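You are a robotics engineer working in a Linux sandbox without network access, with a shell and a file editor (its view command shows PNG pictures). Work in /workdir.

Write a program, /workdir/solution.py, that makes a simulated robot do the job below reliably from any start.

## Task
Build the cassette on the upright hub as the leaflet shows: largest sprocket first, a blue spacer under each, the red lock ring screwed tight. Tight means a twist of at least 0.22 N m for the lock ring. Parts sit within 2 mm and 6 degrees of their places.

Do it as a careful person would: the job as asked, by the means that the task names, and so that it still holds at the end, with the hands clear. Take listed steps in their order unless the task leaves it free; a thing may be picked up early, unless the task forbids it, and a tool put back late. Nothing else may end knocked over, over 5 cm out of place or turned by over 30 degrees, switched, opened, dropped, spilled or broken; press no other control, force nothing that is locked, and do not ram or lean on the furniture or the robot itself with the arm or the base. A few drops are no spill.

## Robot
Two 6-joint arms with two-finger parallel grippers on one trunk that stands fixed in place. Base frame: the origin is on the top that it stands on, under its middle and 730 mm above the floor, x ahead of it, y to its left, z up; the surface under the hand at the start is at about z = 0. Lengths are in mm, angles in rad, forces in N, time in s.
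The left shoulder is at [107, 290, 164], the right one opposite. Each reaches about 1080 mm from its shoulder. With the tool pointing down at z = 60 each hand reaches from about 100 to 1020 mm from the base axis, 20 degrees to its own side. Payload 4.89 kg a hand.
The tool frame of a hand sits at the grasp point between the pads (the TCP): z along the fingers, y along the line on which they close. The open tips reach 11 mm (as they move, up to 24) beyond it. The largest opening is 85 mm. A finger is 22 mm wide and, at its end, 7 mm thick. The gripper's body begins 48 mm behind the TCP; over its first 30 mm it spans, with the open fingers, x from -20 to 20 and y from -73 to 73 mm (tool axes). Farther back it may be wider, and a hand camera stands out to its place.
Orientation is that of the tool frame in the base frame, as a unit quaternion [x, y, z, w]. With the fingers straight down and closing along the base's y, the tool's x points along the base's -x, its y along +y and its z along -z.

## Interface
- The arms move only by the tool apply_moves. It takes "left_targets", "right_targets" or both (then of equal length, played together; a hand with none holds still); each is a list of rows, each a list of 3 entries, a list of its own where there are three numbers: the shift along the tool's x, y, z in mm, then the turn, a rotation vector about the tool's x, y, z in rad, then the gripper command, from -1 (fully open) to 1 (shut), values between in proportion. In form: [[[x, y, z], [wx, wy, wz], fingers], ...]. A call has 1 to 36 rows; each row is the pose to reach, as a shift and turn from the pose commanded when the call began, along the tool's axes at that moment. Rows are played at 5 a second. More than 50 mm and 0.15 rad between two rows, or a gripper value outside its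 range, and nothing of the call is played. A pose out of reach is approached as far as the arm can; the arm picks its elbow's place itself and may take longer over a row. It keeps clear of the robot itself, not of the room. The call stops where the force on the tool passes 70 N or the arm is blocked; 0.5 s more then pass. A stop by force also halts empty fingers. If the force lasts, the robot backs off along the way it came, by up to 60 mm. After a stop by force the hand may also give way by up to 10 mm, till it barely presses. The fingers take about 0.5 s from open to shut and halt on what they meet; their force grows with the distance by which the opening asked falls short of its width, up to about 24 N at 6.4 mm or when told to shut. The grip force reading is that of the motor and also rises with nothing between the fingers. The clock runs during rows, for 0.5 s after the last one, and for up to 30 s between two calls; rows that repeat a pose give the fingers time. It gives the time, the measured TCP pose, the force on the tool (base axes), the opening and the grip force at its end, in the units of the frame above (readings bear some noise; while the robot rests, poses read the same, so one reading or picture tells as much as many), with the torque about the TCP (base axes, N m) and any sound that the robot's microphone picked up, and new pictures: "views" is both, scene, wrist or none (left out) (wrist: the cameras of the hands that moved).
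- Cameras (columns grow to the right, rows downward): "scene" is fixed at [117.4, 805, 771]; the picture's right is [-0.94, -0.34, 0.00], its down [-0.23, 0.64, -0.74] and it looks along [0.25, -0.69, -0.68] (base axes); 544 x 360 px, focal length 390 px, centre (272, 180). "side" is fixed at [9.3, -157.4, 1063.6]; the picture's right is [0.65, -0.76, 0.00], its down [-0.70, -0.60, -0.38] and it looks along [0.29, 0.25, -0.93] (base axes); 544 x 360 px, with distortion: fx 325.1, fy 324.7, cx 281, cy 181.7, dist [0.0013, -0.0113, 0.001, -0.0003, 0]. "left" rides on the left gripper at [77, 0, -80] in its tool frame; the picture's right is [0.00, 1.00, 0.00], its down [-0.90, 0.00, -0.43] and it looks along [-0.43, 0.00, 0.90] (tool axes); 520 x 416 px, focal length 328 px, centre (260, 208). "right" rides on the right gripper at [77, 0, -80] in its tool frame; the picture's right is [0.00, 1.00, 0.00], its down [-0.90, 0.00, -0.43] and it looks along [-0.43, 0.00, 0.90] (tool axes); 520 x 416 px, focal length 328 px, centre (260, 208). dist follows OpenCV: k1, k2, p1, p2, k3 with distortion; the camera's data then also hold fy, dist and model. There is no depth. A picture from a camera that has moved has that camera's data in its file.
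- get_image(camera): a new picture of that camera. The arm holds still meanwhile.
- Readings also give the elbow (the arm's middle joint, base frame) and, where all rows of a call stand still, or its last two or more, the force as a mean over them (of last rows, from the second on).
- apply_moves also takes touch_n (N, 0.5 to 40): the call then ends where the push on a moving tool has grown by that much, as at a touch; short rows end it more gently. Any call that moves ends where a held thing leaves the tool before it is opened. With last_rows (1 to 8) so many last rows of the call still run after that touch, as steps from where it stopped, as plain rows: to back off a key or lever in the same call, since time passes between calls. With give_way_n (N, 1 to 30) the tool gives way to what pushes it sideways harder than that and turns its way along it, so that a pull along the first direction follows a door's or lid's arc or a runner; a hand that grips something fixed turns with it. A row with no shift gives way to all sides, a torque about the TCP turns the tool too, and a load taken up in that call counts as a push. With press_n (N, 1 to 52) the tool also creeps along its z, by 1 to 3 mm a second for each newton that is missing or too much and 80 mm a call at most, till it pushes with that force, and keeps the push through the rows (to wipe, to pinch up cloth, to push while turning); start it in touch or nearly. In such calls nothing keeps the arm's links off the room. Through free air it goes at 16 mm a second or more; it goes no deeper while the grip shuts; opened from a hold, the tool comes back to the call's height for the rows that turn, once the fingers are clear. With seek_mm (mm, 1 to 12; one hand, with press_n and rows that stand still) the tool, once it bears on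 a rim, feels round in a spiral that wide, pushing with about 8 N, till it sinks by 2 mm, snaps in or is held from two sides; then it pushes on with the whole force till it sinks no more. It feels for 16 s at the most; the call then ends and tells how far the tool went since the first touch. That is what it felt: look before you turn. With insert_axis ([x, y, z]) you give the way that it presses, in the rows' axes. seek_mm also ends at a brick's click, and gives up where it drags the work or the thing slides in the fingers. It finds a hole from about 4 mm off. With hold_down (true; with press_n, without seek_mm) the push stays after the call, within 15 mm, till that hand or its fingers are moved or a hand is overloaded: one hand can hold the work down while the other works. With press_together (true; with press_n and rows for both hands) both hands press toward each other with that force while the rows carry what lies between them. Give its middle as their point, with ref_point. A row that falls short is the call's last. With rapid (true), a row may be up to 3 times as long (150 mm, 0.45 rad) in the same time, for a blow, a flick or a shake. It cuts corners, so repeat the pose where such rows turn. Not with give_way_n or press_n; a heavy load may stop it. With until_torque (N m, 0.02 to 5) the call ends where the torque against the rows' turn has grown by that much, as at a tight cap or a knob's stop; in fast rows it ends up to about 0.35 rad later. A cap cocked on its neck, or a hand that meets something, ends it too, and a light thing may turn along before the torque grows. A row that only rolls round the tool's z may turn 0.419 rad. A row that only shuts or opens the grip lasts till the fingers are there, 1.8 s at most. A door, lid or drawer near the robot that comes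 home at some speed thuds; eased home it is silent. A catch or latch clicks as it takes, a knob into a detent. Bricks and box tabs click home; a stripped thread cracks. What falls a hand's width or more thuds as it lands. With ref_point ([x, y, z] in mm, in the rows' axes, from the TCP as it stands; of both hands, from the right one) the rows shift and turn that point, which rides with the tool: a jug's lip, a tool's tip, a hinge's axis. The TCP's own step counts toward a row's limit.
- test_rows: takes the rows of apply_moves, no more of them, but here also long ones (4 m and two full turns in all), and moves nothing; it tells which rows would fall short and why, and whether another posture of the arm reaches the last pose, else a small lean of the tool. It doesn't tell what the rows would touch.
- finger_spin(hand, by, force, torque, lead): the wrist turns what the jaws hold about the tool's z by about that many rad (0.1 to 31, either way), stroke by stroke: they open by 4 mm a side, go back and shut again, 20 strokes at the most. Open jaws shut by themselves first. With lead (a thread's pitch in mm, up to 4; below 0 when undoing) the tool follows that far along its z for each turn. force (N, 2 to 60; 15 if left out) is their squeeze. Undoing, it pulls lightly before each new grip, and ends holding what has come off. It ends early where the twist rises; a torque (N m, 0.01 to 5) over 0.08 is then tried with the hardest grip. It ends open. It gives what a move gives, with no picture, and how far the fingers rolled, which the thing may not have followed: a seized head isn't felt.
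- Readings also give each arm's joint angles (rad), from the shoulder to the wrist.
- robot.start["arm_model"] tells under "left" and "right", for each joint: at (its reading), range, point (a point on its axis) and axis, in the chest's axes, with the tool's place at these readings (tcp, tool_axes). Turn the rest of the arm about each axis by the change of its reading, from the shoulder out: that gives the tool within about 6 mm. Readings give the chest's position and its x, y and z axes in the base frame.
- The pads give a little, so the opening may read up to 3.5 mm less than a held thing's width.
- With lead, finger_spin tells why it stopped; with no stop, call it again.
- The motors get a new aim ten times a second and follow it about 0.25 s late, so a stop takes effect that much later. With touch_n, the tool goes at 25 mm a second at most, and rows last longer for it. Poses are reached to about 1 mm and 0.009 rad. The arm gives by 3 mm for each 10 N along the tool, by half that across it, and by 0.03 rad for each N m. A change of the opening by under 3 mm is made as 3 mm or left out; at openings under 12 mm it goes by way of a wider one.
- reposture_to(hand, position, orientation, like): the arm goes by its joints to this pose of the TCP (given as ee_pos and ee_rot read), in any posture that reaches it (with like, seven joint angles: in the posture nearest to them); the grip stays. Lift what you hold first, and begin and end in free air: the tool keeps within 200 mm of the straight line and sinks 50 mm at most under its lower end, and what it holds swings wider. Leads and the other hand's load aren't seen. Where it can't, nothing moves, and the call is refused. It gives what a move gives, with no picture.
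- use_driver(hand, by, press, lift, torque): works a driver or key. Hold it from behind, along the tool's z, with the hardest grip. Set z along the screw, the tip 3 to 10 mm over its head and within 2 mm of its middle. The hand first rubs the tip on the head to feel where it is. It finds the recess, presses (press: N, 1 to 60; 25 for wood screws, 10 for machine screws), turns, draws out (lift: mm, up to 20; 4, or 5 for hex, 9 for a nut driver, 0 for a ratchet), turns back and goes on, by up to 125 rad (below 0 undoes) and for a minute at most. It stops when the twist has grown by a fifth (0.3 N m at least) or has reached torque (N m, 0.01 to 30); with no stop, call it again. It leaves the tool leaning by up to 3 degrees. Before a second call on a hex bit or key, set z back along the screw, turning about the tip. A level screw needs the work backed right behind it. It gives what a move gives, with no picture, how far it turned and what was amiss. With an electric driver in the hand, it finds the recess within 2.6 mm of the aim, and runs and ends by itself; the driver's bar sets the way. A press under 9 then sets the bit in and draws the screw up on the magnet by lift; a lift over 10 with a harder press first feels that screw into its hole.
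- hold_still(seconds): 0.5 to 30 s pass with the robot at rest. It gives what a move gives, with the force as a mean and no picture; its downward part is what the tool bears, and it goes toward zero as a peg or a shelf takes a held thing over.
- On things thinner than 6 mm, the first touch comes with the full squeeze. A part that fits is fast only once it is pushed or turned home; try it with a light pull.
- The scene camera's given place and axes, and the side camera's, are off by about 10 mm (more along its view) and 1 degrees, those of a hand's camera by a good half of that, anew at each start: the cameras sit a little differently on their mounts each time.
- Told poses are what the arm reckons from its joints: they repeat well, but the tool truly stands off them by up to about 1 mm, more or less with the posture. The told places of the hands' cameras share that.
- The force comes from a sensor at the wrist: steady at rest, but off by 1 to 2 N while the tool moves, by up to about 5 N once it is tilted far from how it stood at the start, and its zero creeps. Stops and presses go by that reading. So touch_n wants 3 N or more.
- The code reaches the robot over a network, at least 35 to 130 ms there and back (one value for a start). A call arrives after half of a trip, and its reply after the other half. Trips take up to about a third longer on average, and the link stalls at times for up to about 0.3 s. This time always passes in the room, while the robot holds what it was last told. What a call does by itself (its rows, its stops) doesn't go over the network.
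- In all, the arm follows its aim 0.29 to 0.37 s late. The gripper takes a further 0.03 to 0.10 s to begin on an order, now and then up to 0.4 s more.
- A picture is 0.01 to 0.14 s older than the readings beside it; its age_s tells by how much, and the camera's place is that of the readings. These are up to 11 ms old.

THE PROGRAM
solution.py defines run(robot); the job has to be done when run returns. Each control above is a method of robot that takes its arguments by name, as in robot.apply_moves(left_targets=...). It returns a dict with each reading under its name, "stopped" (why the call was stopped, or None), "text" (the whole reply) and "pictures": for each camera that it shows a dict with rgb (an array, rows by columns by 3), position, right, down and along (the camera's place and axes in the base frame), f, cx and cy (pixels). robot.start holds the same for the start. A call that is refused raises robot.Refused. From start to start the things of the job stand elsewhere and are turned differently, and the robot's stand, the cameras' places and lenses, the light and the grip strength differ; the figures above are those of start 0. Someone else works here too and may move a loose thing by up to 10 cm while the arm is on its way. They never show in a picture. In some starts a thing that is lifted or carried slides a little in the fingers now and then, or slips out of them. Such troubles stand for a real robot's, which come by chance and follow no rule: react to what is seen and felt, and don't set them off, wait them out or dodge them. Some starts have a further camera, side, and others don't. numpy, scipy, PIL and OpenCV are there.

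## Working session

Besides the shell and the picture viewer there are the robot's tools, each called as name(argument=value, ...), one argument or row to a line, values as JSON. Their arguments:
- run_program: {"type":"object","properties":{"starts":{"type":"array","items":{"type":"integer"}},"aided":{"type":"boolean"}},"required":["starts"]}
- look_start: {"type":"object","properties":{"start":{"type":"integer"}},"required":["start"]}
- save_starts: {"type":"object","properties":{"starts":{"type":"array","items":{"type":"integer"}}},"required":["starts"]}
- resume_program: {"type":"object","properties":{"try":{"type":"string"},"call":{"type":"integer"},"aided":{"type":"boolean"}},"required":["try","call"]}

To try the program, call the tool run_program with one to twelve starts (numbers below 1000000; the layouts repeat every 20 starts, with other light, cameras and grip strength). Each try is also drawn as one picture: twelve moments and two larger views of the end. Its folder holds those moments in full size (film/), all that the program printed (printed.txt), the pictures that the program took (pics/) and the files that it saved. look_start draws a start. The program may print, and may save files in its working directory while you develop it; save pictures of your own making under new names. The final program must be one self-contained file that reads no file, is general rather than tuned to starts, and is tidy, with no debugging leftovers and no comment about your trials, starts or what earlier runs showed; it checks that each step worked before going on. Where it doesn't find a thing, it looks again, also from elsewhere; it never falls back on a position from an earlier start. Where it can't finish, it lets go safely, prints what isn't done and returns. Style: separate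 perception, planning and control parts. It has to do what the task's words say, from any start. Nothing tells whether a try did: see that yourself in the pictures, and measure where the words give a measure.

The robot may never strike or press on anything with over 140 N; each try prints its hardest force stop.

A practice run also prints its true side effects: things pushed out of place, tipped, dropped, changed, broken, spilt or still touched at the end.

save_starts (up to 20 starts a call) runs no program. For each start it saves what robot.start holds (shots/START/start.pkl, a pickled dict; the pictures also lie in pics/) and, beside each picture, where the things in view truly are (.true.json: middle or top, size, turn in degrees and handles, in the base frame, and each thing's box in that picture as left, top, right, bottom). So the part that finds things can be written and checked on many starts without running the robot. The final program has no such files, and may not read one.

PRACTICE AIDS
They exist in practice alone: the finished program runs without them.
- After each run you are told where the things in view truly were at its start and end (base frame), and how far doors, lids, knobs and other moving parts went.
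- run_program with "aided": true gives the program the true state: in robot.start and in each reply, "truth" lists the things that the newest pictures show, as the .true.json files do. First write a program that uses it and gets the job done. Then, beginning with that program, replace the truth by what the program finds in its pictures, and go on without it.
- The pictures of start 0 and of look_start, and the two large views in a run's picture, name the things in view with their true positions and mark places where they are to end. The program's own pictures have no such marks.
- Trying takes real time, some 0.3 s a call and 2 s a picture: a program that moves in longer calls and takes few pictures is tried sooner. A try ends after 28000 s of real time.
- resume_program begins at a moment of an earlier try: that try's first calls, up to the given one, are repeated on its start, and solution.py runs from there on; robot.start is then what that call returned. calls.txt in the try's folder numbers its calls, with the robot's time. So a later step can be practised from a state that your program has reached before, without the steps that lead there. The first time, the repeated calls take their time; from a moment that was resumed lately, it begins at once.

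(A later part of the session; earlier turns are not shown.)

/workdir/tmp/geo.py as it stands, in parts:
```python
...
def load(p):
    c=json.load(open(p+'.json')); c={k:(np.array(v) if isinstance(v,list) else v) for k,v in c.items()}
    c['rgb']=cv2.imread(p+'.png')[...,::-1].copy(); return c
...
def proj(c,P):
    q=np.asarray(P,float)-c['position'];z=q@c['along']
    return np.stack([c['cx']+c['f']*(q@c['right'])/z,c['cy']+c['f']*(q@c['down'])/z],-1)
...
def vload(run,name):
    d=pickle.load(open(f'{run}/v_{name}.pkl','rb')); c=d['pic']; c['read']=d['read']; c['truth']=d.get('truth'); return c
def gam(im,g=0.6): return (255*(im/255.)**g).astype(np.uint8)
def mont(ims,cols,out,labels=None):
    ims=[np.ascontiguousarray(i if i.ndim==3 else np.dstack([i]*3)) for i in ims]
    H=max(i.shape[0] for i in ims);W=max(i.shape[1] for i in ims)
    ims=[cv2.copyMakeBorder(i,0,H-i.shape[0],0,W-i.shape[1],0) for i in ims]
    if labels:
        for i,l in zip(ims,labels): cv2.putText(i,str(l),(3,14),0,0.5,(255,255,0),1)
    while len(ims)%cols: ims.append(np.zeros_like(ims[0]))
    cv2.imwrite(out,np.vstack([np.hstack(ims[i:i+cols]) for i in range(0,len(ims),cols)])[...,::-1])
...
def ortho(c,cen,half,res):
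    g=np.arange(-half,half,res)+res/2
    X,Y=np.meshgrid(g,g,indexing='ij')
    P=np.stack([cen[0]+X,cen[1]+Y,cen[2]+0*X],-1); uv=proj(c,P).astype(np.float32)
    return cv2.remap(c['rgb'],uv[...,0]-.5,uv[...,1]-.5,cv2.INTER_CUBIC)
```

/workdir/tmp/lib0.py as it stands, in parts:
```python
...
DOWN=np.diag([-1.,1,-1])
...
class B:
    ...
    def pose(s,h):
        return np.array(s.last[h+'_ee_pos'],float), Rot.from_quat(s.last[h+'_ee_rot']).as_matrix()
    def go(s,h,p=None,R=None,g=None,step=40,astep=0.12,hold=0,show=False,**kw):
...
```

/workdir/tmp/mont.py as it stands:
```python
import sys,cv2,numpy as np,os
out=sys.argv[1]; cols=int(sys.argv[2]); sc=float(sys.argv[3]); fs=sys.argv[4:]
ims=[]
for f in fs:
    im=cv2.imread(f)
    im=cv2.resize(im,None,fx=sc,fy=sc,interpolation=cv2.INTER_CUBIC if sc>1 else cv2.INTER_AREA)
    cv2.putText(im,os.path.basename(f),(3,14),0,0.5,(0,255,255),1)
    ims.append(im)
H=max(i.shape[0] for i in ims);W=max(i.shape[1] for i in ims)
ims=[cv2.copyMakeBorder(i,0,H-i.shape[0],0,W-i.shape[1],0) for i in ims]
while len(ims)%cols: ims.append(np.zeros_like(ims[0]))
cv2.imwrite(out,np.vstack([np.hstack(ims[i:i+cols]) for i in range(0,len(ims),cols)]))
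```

View /workdir/tmp/a.png

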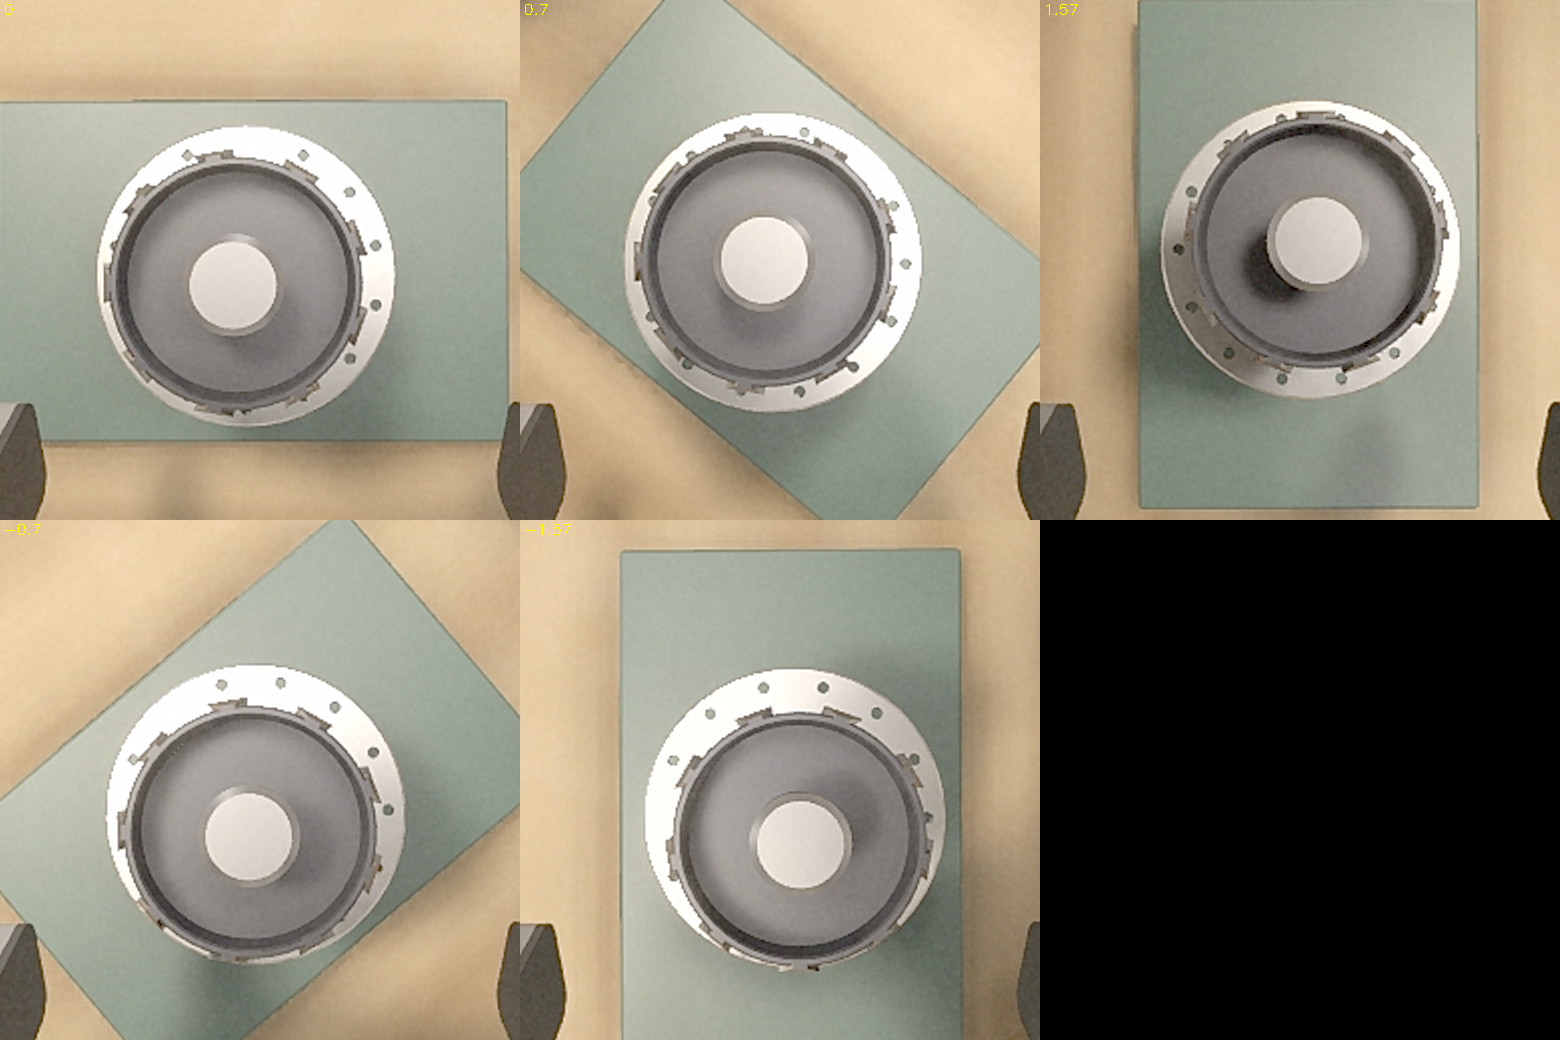

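View /workdir/tmp/b.png

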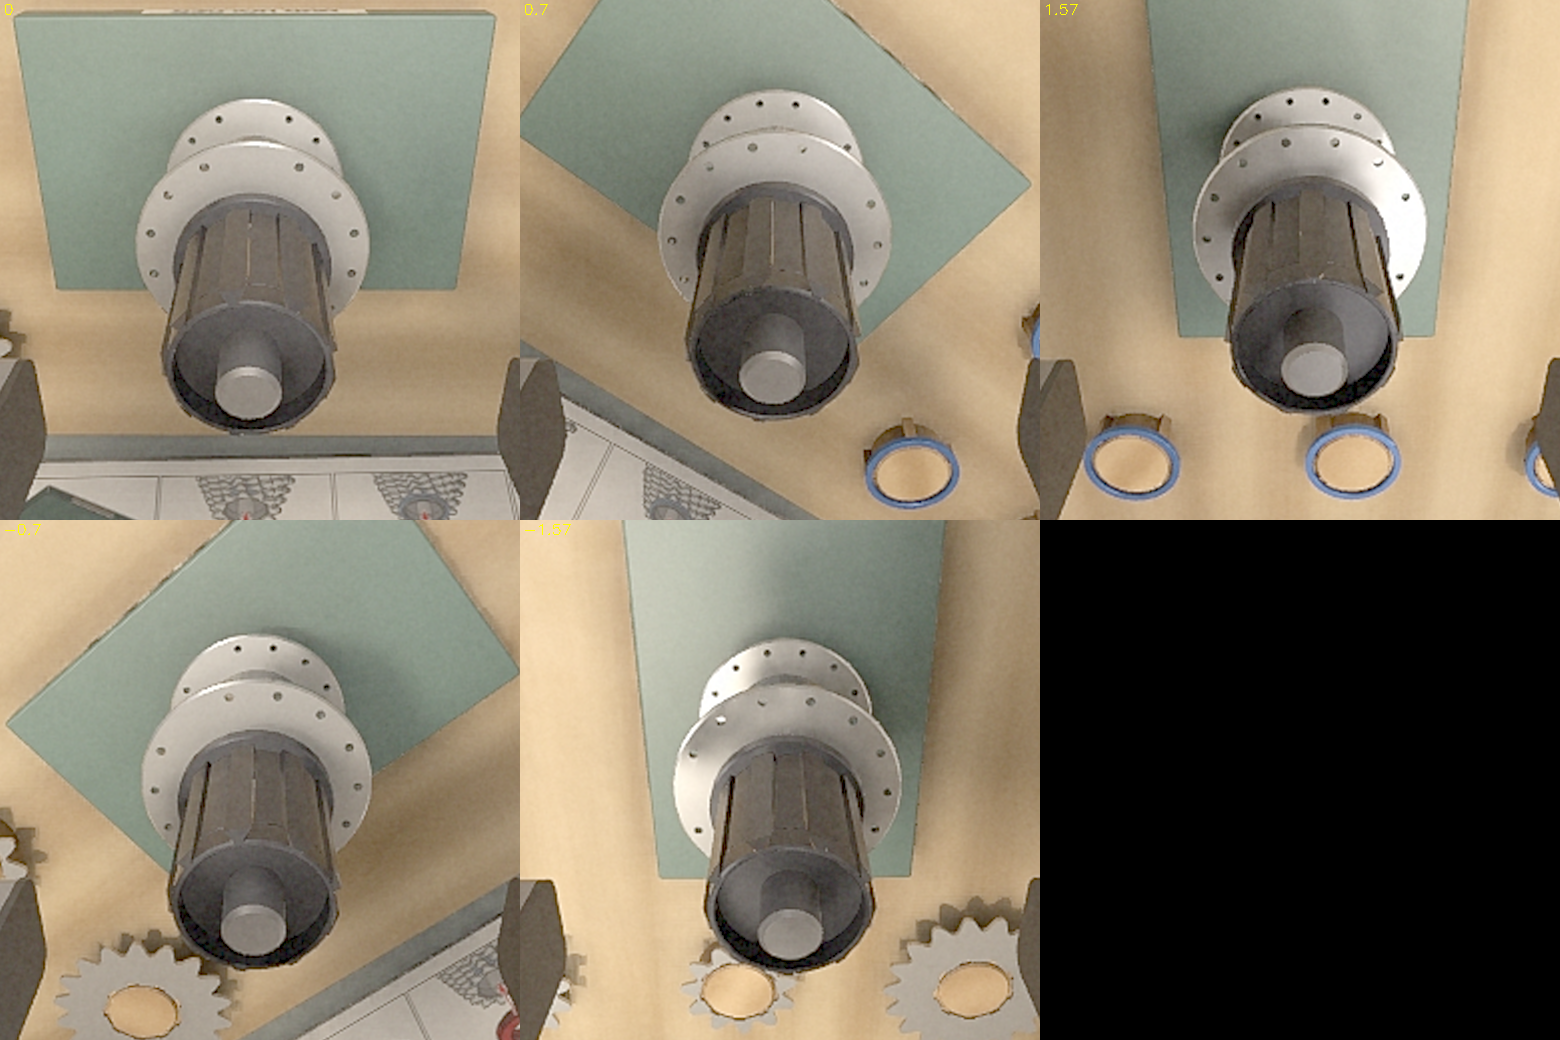

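```bash
cd /workdir && python3 - <<'E'
import sys; sys.path.insert(0,'tmp')
from geo import *
R='runs/004_start0'
S={18:(417,-40),17:(213,-145),16:(417,-250),15:(315,-145),14:(417,-145),13:(213,-40),12:(315,-250),11:(315,-40)}
mont([ortho(vload(R,f'spr{n}'),[x,y,26],44,0.22) for n,(x,y) in S.items()],4,'tmp/a.png',list(S))
mont([vload(R,n)['rgb'] for n in ('fing-0.5','fing0','fing1','spa0','spa1.57','lock')],3,'tmp/b.png')
E
cat tmp/lib0.py > solution.py; cat >> solution.py <<'E'
def run(robot):
    b=B(robot)
    b.go('right',[335,100,250],DOWN)
    def rel(d,w=(0,0,0),n=1,hold=0,**kw):
        p0,_=b.pose('right')
        rows=[[list(np.array(d)*(i+1)/n),list(np.array(w)*(i+1)/n),-1] for i in range(n)]
        b.last=robot.apply_moves(right_targets=rows+[rows[-1]]*hold,**kw)
        p,R=b.pose('right')
        print(d,w,n,hold,kw,'moved',np.round(DOWN.T@(p-p0),1),'at',np.round(p,1),b.last['right_ee_rot'],b.last['clock'])
    for i in range(4): rel([0,0,0])
    for i in range(6): rel([0,0,2])
    for i in range(6): rel([0,0,-2],hold=4)
    for i in range(6): rel([0.2,0,0])
    for i in range(6): rel([0,0.05,0])
    for i in range(6): rel([0,0,10*(-1)**i],n=5)
    for i in range(6): rel([0,0,10*(-1)**i],n=10,touch_n=5)
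    for i in range(6): rel([0,0,0],[0,0,0.01])
    for i in range(4): rel([0,0,0],[0,0,0.3*(-1)**i],n=3)
    for i in range(6): rel([0,0,1],n=1,give_way_n=3)
    print(b.last['text'])
E
```

```text
(no output)
```

run_program(
  starts=[0],
  aided=true,
)

```text
start 0: the program ran to its end; ended at 78 s after 57 calls; force stops 0; side effects: none; picture: runs/005_start0/film.png
truly, at the start (base frame, mm): cassette spacer middle [220.0, 235.0, 26.0], turned -90.0 degrees; eighteen tooth sprocket middle [417.0, -40.0, 25.0], turned -90.0 degrees; cassette spacer middle [220.0, 325.0, 26.0], turned -90.0 degrees; seventeen tooth sprocket middle [213.0, -145.0, 25.0], turned -73.0 degrees; cassette spacer middle [220.0, 415.0, 26.0], turned -90.0 degrees; sixteen tooth sprocket middle [417.0, -250.0, 25.0], turned -56.0 degrees; cassette spacer middle [315.0, 235.0, 26.0], turned -90.0 degrees; fifteen tooth sprocket middle [315.0, -145.0, 25.0], turned -39.0 degrees; cassette spacer middle [315.0, 325.0, 26.0], turned -90.0 degrees; fourteen tooth sprocket middle [417.0, -145.0, 25.0], turned -22.0 degrees; cassette spacer middle [315.0, 415.0, 26.0], turned -90.0 degrees; thirteen tooth sprocket middle [213.0, -40.0, 25.0], turned -5.0 degrees; cassette spacer middle [410.0, 235.0, 26.0], turned -90.0 degrees; twelve tooth sprocket middle [315.0, -250.0, 25.0], turned 12.0 degrees; cassette spacer middle [410.0, 325.0, 26.0], turned -90.0 degrees; eleven tooth sprocket middle [315.0, -40.0, 25.0], turned 29.0 degrees
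truly, at the end (base frame, mm): cassette spacer middle [220.0, 235.0, 26.0], turned -90.0 degrees; eighteen tooth sprocket middle [417.0, -40.0, 25.0], turned -90.0 degrees; cassette spacer middle [220.0, 325.0, 26.0], turned -90.0 degrees; seventeen tooth sprocket middle [213.0, -145.0, 25.0], turned -73.0 degrees; cassette spacer middle [220.0, 415.0, 26.0], turned -90.0 degrees; sixteen tooth sprocket middle [417.0, -250.0, 25.0], turned -56.0 degrees; cassette spacer middle [315.0, 235.0, 26.0], turned -90.0 degrees; fifteen tooth sprocket middle [315.0, -145.0, 25.0], turned -39.0 degrees; cassette spacer middle [315.0, 325.0, 26.0], turned -90.0 degrees; fourteen tooth sprocket middle [417.0, -145.0, 25.0], turned -22.0 degrees; cassette spacer middle [315.0, 415.0, 26.0], turned -90.0 degrees; thirteen tooth sprocket middle [213.0, -40.0, 25.0], turned -5.0 degrees; cassette spacer middle [410.0, 235.0, 26.0], turned -90.0 degrees; twelve tooth sprocket middle [315.0, -250.0, 25.0], turned 12.0 degrees; cassette spacer middle [410.0, 325.0, 26.0], turned -90.0 degrees; eleven tooth sprocket middle [315.0, -40.0, 25.0], turned 29.0 degrees
9] at [333.1 100.6 249.8] [0.0, 1.0, 0.0, 0.0] 61.0
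[0, 0, 0] [0, 0, 0.01] 1 0 {} moved [0.  0.  0.1] at [333.1 100.6 249.7] [0.004, 1.0, 0.0, 0.0] 61.9
[0, 0, 0] [0, 0, 0.01] 1 0 {} moved [0.  0.1 0. ] at [333.1 100.7 249.7] [0.009, 1.0, 0.0, 0.0] 62.9
[0, 0, 0] [0, 0, 0.01] 1 0 {} moved [0.  0.  0.1] at [333.1 100.7 249.6] [0.013, 1.0, 0.0, 0.0] 63.8
[0, 0, 0] [0, 0, 0.01] 1 0 {} moved [ 0.   0.  -0.7] at [333.1 100.7 250.3] [0.02, 1.0, 0.0, 0.0] 64.7
[0, 0, 0] [0, 0, 0.01] 1 0 {} moved [0.  0.  0.1] at [333.1 100.7 250.2] [0.024, 1.0, 0.0, 0.0] 65.7
[0, 0, 0] [0, 0, 0.01] 1 0 {} moved [0. 0. 0.] at [333.1 100.7 250.2] [0.03, 1.0, 0.0, 0.0] 66.6
[0, 0, 0] [0, 0, 0.3] 3 0 {} moved [0.  0.  0.1] at [333.1 100.7 250.1] [0.18, 0.984, -0.001, 0.0] 68.0
[0, 0, 0] [0, 0, -0.3] 3 0 {} moved [0.1 0.  0.1] at [333.  100.7 250. ] [0.029, 1.0, 0.0, 0.0] 69.3
[0, 0, 0] [0, 0, 0.3] 3 0 {} moved [-1.   0.3  0.1] at [334.  101.  249.9] [0.18, 0.984, -0.001, 0.0] 70.7
[0, 0, 0] [0, 0, -0.3] 3 0 {} moved [ 0.7 -0.2  0.3] at [333.3 100.8 249.6] [0.031, 1.0, 0.0, 0.0] 72.0
[0, 0, 1] (0, 0, 0) 1 0 {'give_way_n': 3} moved [0. 0. 0.] at [333.3 100.8 249.6] [0.031, 1.0, 0.0, 0.0] 73.0
[0, 0, 1] (0, 0, 0) 1 0 {'give_way_n': 3} moved [0.1 0.1 1.7] at [333.2 100.9 247.9] [0.031, 1.0, 0.0, 0.0] 73.9
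[0, 0, 1] (0, 0, 0) 1 0 {'give_way_n': 3} moved [-0.1 -0.2  1. ] at [333.3 100.7 246.9] [0.031, 1.0, 0.0, 0.0] 74.8
[0, 0, 1] (0, 0, 0) 1 0 {'give_way_n': 3} moved [-0.1  0.   1.1] at [333.4 100.7 245.8] [0.031, 1.0, 0.0, 0.0] 75.8
[0, 0, 1] (0, 0, 0) 1 0 {'give_way_n': 3} moved [0.  0.  1.1] at [333.4 100.7 244.7] [0.031, 1.0, 0.0, 0.0] 76.7
[0, 0, 1] (0, 0, 0) 1 0 {'give_way_n': 3} moved [0. 0. 0.] at [333.4 100.7 244.7] [0.031, 1.0, 0.0, 0.0] 77.7
clock: 77.7
left_ee_pos: [577.4, 465.3, 273.8]
left_ee_rot: [0.0, 1.0, 0.0, 0.0]
left_force: [0.5, -0.1, 0.2]
left_wrist_torque: [0.01, 0.08, 0.0]
left_grip_width: 85.3
left_finger_force: 0.0
left_joint angles: [-0.349, 0.04, 0.0, 1.717, 1.758, 1.571, -0.349]
left_elbow: [78.1, 418.9, 588.9]
right_ee_pos: [333.4, 100.7, 244.7]
right_ee_rot: [0.031, 1.0, 0.0, 0.0]
right_force: [-0.4, 0.1, 0.1]
right_wrist_torque: [-0.03, -0.09, 0.0]
right_grip_width: 85.3
right_finger_force: 0.1
right_joint angles: [0.857, 0.218, 0.0, 1.59, 1.806, 1.571, 0.922]
right_elbow: [114.8, -346.0, 579.2]
right joints allow a turn about the tool's z of: [2.094, -3.84]
chest position: [-0.1, -0.0, 164.1]
chest axes: [[1.0, 0.0, 0.0], [0.0, 1.0, 0.0], [0.0, 0.0, 1.0]]
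```

View /workdir/tmp/a.png

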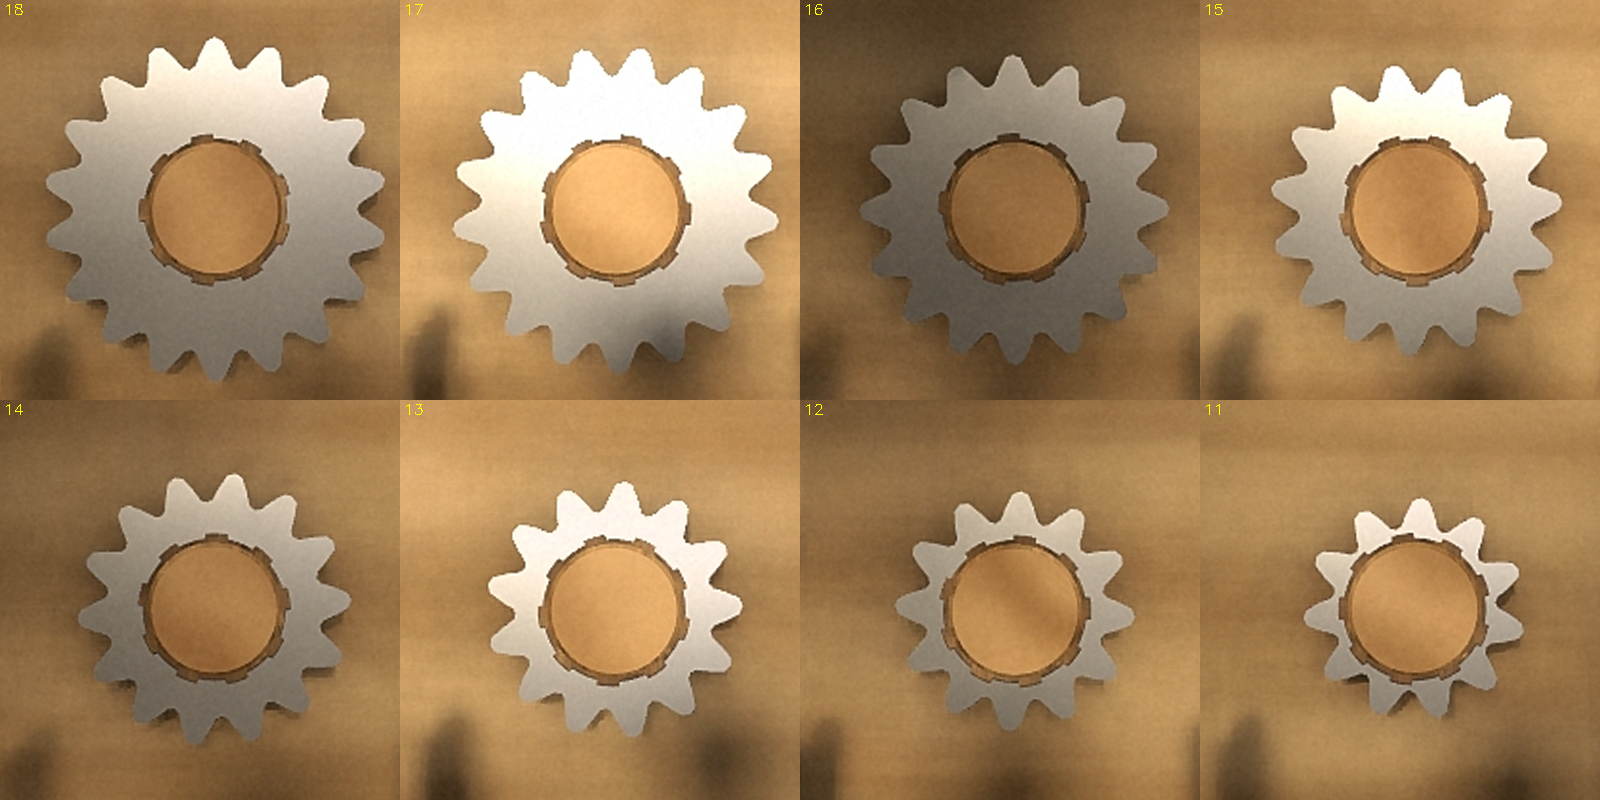

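View /workdir/tmp/b.png

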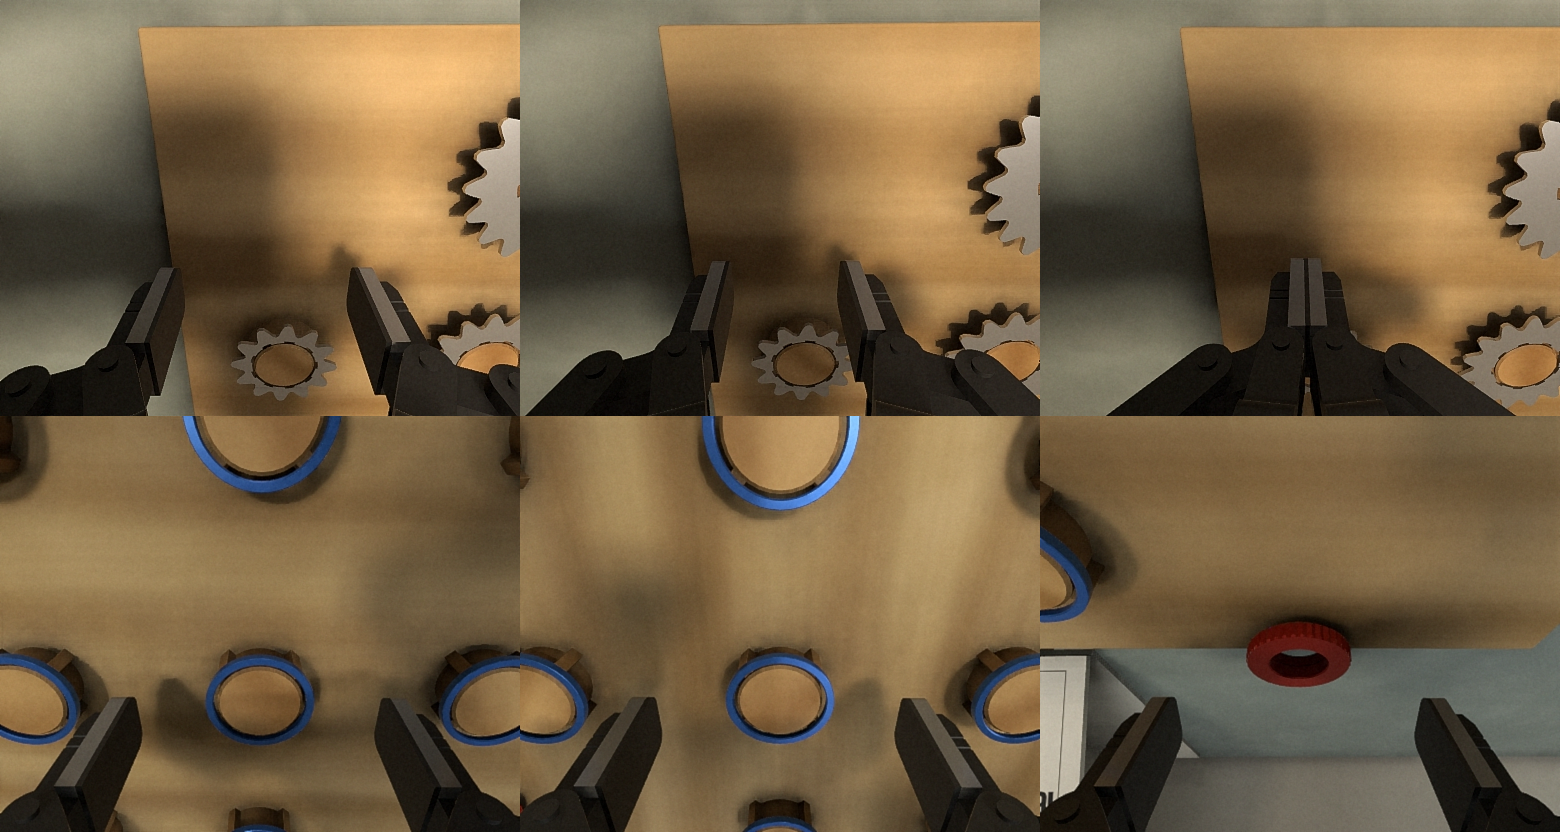

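```bash
cd /workdir && head -57 runs/005_start0/printed.txt | cut -c1-160
```

```text
[0, 0, 0] (0, 0, 0) 1 0 {} moved [-0.3 -0.3 -0.2] at [334.4 100.  249.6] [0.0, 1.0, 0.0, 0.0] 3.7
[0, 0, 0] (0, 0, 0) 1 0 {} moved [0. 0. 0.] at [334.4 100.  249.6] [0.0, 1.0, 0.0, 0.0] 4.6
[0, 0, 0] (0, 0, 0) 1 0 {} moved [0. 0. 0.] at [334.4 100.  249.6] [0.0, 1.0, 0.0, 0.0] 5.6
[0, 0, 0] (0, 0, 0) 1 0 {} moved [0. 0. 0.] at [334.4 100.  249.6] [0.0, 1.0, 0.0, 0.0] 6.5
[0, 0, 2] (0, 0, 0) 1 0 {} moved [-0.2  0.3  1.7] at [334.6 100.3 247.9] [0.0, 1.0, 0.0, 0.0] 7.5
[0, 0, 2] (0, 0, 0) 1 0 {} moved [0.  0.  2.4] at [334.6 100.3 245.5] [0.0, 1.0, 0.0, 0.0] 8.4
[0, 0, 2] (0, 0, 0) 1 0 {} moved [ 0.1 -0.1  1.5] at [334.5 100.2 244. ] [0.0, 1.0, 0.0, 0.0] 9.4
[0, 0, 2] (0, 0, 0) 1 0 {} moved [ 0.  -0.3  2.3] at [334.5  99.9 241.7] [0.0, 1.0, 0.0, 0.0] 10.3
[0, 0, 2] (0, 0, 0) 1 0 {} moved [0.  0.1 1.9] at [334.5 100.  239.8] [0.0, 1.0, 0.0, 0.0] 11.3
[0, 0, 2] (0, 0, 0) 1 0 {} moved [-0.2  0.3  2. ] at [334.7 100.3 237.8] [0.0, 1.0, 0.0, 0.0] 12.2
[0, 0, -2] (0, 0, 0) 1 4 {} moved [ 0.4 -0.2 -2.5] at [334.3 100.1 240.3] [0.0, 1.0, 0.0, 0.0] 13.9
[0, 0, -2] (0, 0, 0) 1 4 {} moved [-0.3  0.1 -1.7] at [334.6 100.2 242. ] [0.0, 1.0, 0.0, 0.0] 15.7
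[0, 0, -2] (0, 0, 0) 1 4 {} moved [ 0.  -0.1 -2. ] at [334.6 100.1 244. ] [0.0, 1.0, 0.0, 0.0] 17.4
[0, 0, -2] (0, 0, 0) 1 4 {} moved [ 0.2  0.1 -2. ] at [334.4 100.2 246. ] [0.0, 1.0, 0.0, 0.0] 19.2
[0, 0, -2] (0, 0, 0) 1 4 {} moved [-0.1  0.  -2. ] at [334.5 100.2 248. ] [0.0, 1.0, 0.0, 0.0] 20.9
[0, 0, -2] (0, 0, 0) 1 4 {} moved [ 0.1 -0.1 -1.8] at [334.4 100.1 249.8] [0.0, 1.0, 0.0, 0.0] 22.7
[0.2, 0, 0] (0, 0, 0) 1 0 {} moved [0. 0. 0.] at [334.4 100.1 249.8] [0.0, 1.0, 0.0, 0.0] 23.6
[0.2, 0, 0] (0, 0, 0) 1 0 {} moved [0. 0. 0.] at [334.4 100.1 249.8] [0.0, 1.0, 0.0, 0.0] 24.6
[0.2, 0, 0] (0, 0, 0) 1 0 {} moved [0. 0. 0.] at [334.4 100.1 249.8] [0.0, 1.0, 0.0, 0.0] 25.5
[0.2, 0, 0] (0, 0, 0) 1 0 {} moved [0. 0. 0.] at [334.4 100.1 249.8] [0.0, 1.0, 0.0, 0.0] 26.5
[0.2, 0, 0] (0, 0, 0) 1 0 {} moved [ 1.2 -0.4 -0.2] at [333.2  99.7 250. ] [0.0, 1.0, 0.0, 0.0] 27.4
[0.2, 0, 0] (0, 0, 0) 1 0 {} moved [-0.1  0.   0.1] at [333.3  99.7 249.9] [0.0, 1.0, 0.0, 0.0] 28.4
[0, 0.05, 0] (0, 0, 0) 1 0 {} moved [0. 0. 0.] at [333.3  99.7 249.9] [0.0, 1.0, 0.0, 0.0] 29.3
[0, 0.05, 0] (0, 0, 0) 1 0 {} moved [ 0.   0.  -0.1] at [333.3  99.7 250. ] [0.0, 1.0, 0.0, 0.0] 30.2
[0, 0.05, 0] (0, 0, 0) 1 0 {} moved [0.  0.  0.1] at [333.3  99.7 249.9] [0.0, 1.0, 0.0, 0.0] 31.2
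[0, 0.05, 0] (0, 0, 0) 1 0 {} moved [ 0.   0.  -0.1] at [333.3  99.7 250. ] [0.0, 1.0, 0.0, 0.0] 32.1
[0, 0.05, 0] (0, 0, 0) 1 0 {} moved [0.  0.  0.1] at [333.3  99.7 249.9] [0.0, 1.0, 0.0, 0.0] 33.1
[0, 0.05, 0] (0, 0, 0) 1 0 {} moved [0.3 1.2 0.1] at [333.  100.9 249.8] [0.0, 1.0, 0.0, 0.0] 34.0
[0, 0, 10] (0, 0, 0) 5 0 {} moved [-0.2 -0.1 10.1] at [333.2 100.8 239.7] [0.0, 1.0, 0.0, 0.0] 35.8
[0, 0, -10] (0, 0, 0) 5 0 {} moved [ 0.1  0.1 -9.9] at [333.1 100.9 249.6] [0.0, 1.0, 0.0, 0.0] 37.5
[0, 0, 10] (0, 0, 0) 5 0 {} moved [-0.2  0.   9.7] at [333.3 100.9 239.9] [0.0, 1.0, 0.0, 0.0] 39.3
[0, 0, -10] (0, 0, 0) 5 0 {} moved [  0.3   0.  -10.2] at [333.  100.9 250.1] [0.0, 1.0, 0.0, 0.0] 41.0
[0, 0, 10] (0, 0, 0) 5 0 {} moved [0.  0.2 9.9] at [333.  101.1 240.2] [0.0, 1.0, 0.0, 0.0] 42.8
[0, 0, -10] (0, 0, 0) 5 0 {} moved [ -0.3  -0.6 -10.3] at [333.3 100.5 250.5] [0.0, 1.0, 0.0, 0.0] 44.5
[0, 0, 10] (0, 0, 0) 10 0 {'touch_n': 5} moved [ 0.   0.1 10. ] at [333.3 100.6 240.5] [0.0, 1.0, 0.0, 0.0] 47.2
[0, 0, -10] (0, 0, 0) 10 0 {'touch_n': 5} moved [ 0.  -0.4 -9. ] at [333.3 100.2 249.5] [0.0, 1.0, 0.0, 0.0] 50.0
[0, 0, 10] (0, 0, 0) 10 0 {'touch_n': 5} moved [0.  0.3 9.4] at [333.3 100.5 240.1] [0.0, 1.0, 0.0, 0.0] 52.7
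[0, 0, -10] (0, 0, 0) 10 0 {'touch_n': 5} moved [  0.2  -0.1 -10. ] at [333.1 100.4 250.1] [0.0, 1.0, 0.0, 0.0] 55.5
[0, 0, 10] (0, 0, 0) 10 0 {'touch_n': 5} moved [ 0.1  0.3 10.2] at [333.  100.7 239.9] [0.0, 1.0, 0.0, 0.0] 58.2
[0, 0, -10] (0, 0, 0) 10 0 {'touch_n': 5} moved [-0.1 -0.1 -9.9] at [333.1 100.6 249.8] [0.0, 1.0, 0.0, 0.0] 61.0
[0, 0, 0] [0, 0, 0.01] 1 0 {} moved [0.  0.  0.1] at [333.1 100.6 249.7] [0.004, 1.0, 0.0, 0.0] 61.9
[0, 0, 0] [0, 0, 0.01] 1 0 {} moved [0.  0.1 0. ] at [333.1 100.7 249.7] [0.009, 1.0, 0.0, 0.0] 62.9
[0, 0, 0] [0, 0, 0.01] 1 0 {} moved [0.  0.  0.1] at [333.1 100.7 249.6] [0.013, 1.0, 0.0, 0.0] 63.8
[0, 0, 0] [0, 0, 0.01] 1 0 {} moved [ 0.   0.  -0.7] at [333.1 100.7 250.3] [0.02, 1.0, 0.0, 0.0] 64.7
[0, 0, 0] [0, 0, 0.01] 1 0 {} moved [0.  0.  0.1] at [333.1 100.7 250.2] [0.024, 1.0, 0.0, 0.0] 65.7
[0, 0, 0] [0, 0, 0.01] 1 0 {} moved [0. 0. 0.] at [333.1 100.7 250.2] [0.03, 1.0, 0.0, 0.0] 66.6
[0, 0, 0] [0, 0, 0.3] 3 0 {} moved [0.  0.  0.1] at [333.1 100.7 250.1] [0.18, 0.984, -0.001, 0.0] 68.0
[0, 0, 0] [0, 0, -0.3] 3 0 {} moved [0.1 0.  0.1] at [333.  100.7 250. ] [0.029, 1.0, 0.0, 0.0] 69.3
[0, 0, 0] [0, 0, 0.3] 3 0 {} moved [-1.   0.3  0.1] at [334.  101.  249.9] [0.18, 0.984, -0.001, 0.0] 70.7
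[0, 0, 0] [0, 0, -0.3] 3 0 {} moved [ 0.7 -0.2  0.3] at [333.3 100.8 249.6] [0.031, 1.0, 0.0, 0.0] 72.0
[0, 0, 1] (0, 0, 0) 1 0 {'give_way_n': 3} moved [0. 0. 0.] at [333.3 100.8 249.6] [0.031, 1.0, 0.0, 0.0] 73.0
[0, 0, 1] (0, 0, 0) 1 0 {'give_way_n': 3} moved [0.1 0.1 1.7] at [333.2 100.9 247.9] [0.031, 1.0, 0.0, 0.0] 73.9
[0, 0, 1] (0, 0, 0) 1 0 {'give_way_n': 3} moved [-0.1 -0.2  1. ] at [333.3 100.7 246.9] [0.031, 1.0, 0.0, 0.0] 74.8
[0, 0, 1] (0, 0, 0) 1 0 {'give_way_n': 3} moved [-0.1  0.   1.1] at [333.4 100.7 245.8] [0.031, 1.0, 0.0, 0.0] 75.8
[0, 0, 1] (0, 0, 0) 1 0 {'give_way_n': 3} moved [0.  0.  1.1] at [333.4 100.7 244.7] [0.031, 1.0, 0.0, 0.0] 76.7
[0, 0, 1] (0, 0, 0) 1 0 {'give_way_n': 3} moved [0. 0. 0.] at [333.4 100.7 244.7] [0.031, 1.0, 0.0, 0.0] 77.7
clock: 77.7
```

```bash
cd /workdir
python3 - <<'E'
import pickle,numpy as np
for s in range(20):
    d=pickle.load(open(f'shots/{s}/start.pkl','rb'))['pictures']
    print(s,[(k,d[k]['f'],d[k]['cx'],d[k]['cy'],d[k]['rgb'].shape[:2],d[k].get('dist')) for k in ('left','right')], 'dist' in d['scene'])
E
cat > tmp/cal0.py <<'E'
import sys; sys.path.insert(0,'tmp')
from geo import *
from scipy.optimize import least_squares
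from scipy.spatial.transform import Rotation as Rot
from scipy.ndimage import map_coordinates, gaussian_filter
R='runs/004_start0'
Y=(0,0.7,1.57,-0.7,-1.57)
V=[vload(R,f'hubtop{y}') for y in Y]+[vload(R,f'hubobl{y}') for y in Y]+[vload('runs/003_start0',n) for n in ('011','012','013')]
def corr(c,m):
    R=np.stack([c['right'],c['down'],c['along']],1); R2=R@Rot.from_rotvec(m[:3]/100).as_matrix()
    d=dict(c); d['position']=c['position']+R@m[3:6]; d['right'],d['down'],d['along']=R2.T
    if len(m)>6: d['f']=c['f']*(1+m[6]/100)
    return d
def edges(c,img,P,T,rng,sign=0):
    uv=proj(c,P); t=proj(c,P+T*0.1)-uv; t/=np.linalg.norm(t,axis=1,keepdims=True); n=np.stack([-t[:,1],t[:,0]],1)
    s=np.arange(-rng-1,rng+1.01,0.25)
    q=uv[:,None]+n[:,None]*s[None,:,None]-.5
    pr=map_coordinates(img,[q[...,1],q[...,0]],order=1,cval=np.nan)
    g=np.zeros_like(pr); g[:,4:-4]=pr[:,8:]-pr[:,:-8]
    g=np.nan_to_num(np.abs(g) if sign==0 else g*sign)
    k=np.clip(g.argmax(1),1,len(s)-2); i=np.arange(len(k))
    a,b,cc=g[i,k-1],g[i,k],g[i,k+1]; off=np.clip(0.5*(a-cc)/(a-2*b+cc-1e-9),-1,1)
    return uv+n*(s[k]+off*0.25)[:,None],n,b
th=np.linspace(0,2*np.pi,60,endpoint=False)
def circ(x,y,z,r): return np.stack([x+r*np.cos(th),y+r*np.sin(th),z+0*th],1),np.stack([-np.sin(th),np.cos(th),0*th],1)
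if __name__=='__main__':
    # blobs: axle top centre by hand
    pts=[(260+(233-260)/2,208+(285-260)/2),(260+(765-520-260)/2,208+0),(260+(1318-1040-260)/2,208+(241-260)/2),(260+(248-260)/2,208+(836-520-260)/2),(260+(800-520-260)/2,208+(845-520-260)/2),
     (260+(248-260)/2,230+(396-260)/2),(260+(773-780)/2,230+(380-260)/2),(260+(1314-1300)/2,230+(372-260)/2),(260+(253-260)/2,230+(933-780)/2),(260+(790-780)/2,230+(937-780)/2),(255,238),(251,331),(253,323)]
    def res(x): return np.concatenate([proj(corr(c,x[:6]),x[6:9])-p for c,p in zip(V,pts)]+[x[:3]/3,x[3:6]/20])
    x=least_squares(res,np.r_[np.zeros(6),335,100,141]).x; print(np.round(x,2),np.round(res(x),1))
    np.save('tmp/m0.npy',x)
    ims=[]
    for c in V[:10]:
        ims.append(gam(ortho(corr(c,x[:6]),[x[6],x[7],x[8]-8],22,0.11),0.5))
    mont(ims,5,'tmp/a.png')
E
python3 tmp/cal0.py
```

```text
0 [('left', 327.6, 260.0, 208.0, (416, 520), None), ('right', 327.6, 260.0, 208.0, (416, 520), None)] False
1 [('left', 327.6, 260.0, 208.0, (416, 520), None), ('right', 327.6, 260.0, 208.0, (416, 520), None)] False
2 [('left', 327.6, 260.0, 208.0, (416, 520), None), ('right', 327.6, 260.0, 208.0, (416, 520), None)] False
3 [('left', 327.6, 260.0, 208.0, (416, 520), None), ('right', 327.6, 260.0, 208.0, (416, 520), None)] False
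4 [('left', 327.6, 260.0, 208.0, (416, 520), None), ('right', 327.6, 260.0, 208.0, (416, 520), None)] False
5 [('left', 327.6, 260.0, 208.0, (416, 520), None), ('right', 327.6, 260.0, 208.0, (416, 520), None)] False
6 [('left', 327.6, 260.0, 208.0, (416, 520), None), ('right', 327.6, 260.0, 208.0, (416, 520), None)] False
7 [('left', 327.6, 260.0, 208.0, (416, 520), None), ('right', 327.6, 260.0, 208.0, (416, 520), None)] False
8 [('left', 327.6, 260.0, 208.0, (416, 520), None), ('right', 327.6, 260.0, 208.0, (416, 520), None)] False
9 [('left', 327.6, 260.0, 208.0, (416, 520), None), ('right', 327.6, 260.0, 208.0, (416, 520), None)] False
10 [('left', 327.6, 260.0, 208.0, (416, 520), None), ('right', 327.6, 260.0, 208.0, (416, 520), None)] False
11 [('left', 327.6, 260.0, 208.0, (416, 520), None), ('right', 327.6, 260.0, 208.0, (416, 520), None)] False
12 [('left', 327.6, 260.0, 208.0, (416, 520), None), ('right', 327.6, 260.0, 208.0, (416, 520), None)] False
13 [('left', 327.6, 260.0, 208.0, (416, 520), None), ('right', 327.6, 260.0, 208.0, (416, 520), None)] False
14 [('left', 327.6, 260.0, 208.0, (416, 520), None), ('right', 327.6, 260.0, 208.0, (416, 520), None)] False
15 [('left', 327.6, 260.0, 208.0, (416, 520), None), ('right', 327.6, 260.0, 208.0, (416, 520), None)] False
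16 [('left', 327.6, 260.0, 208.0, (416, 520), None), ('right', 327.6, 260.0, 208.0, (416, 520), None)] False
17 [('left', 327.6, 260.0, 208.0, (416, 520), None), ('right', 327.6, 260.0, 208.0, (416, 520), None)] False
18 [('left', 327.6, 260.0, 208.0, (416, 520), None), ('right', 327.6, 260.0, 208.0, (416, 520), None)] False
19 [('left', 327.6, 260.0, 208.0, (416, 520), None), ('right', 327.6, 260.0, 208.0, (416, 520), None)] False
[ 1.4000e-01 -9.4000e-01 -9.0000e-01 -1.2800e+00 -2.7500e+00 -8.0300e+00
  3.3483e+02  9.6140e+01  1.3988e+02] [ 0.8  0.3  0.2  0.4 -0.2 -0.6 -0.5  0.4 -0.4 -0.2 -0.2 -0.7  0.  -0.3
  0.4 -0.5  0.2 -0.9 -0.1 -0.   0.   0.7  0.8  1.8 -1.1 -0.4  0.  -0.3
 -0.3 -0.1 -0.1 -0.4]
```

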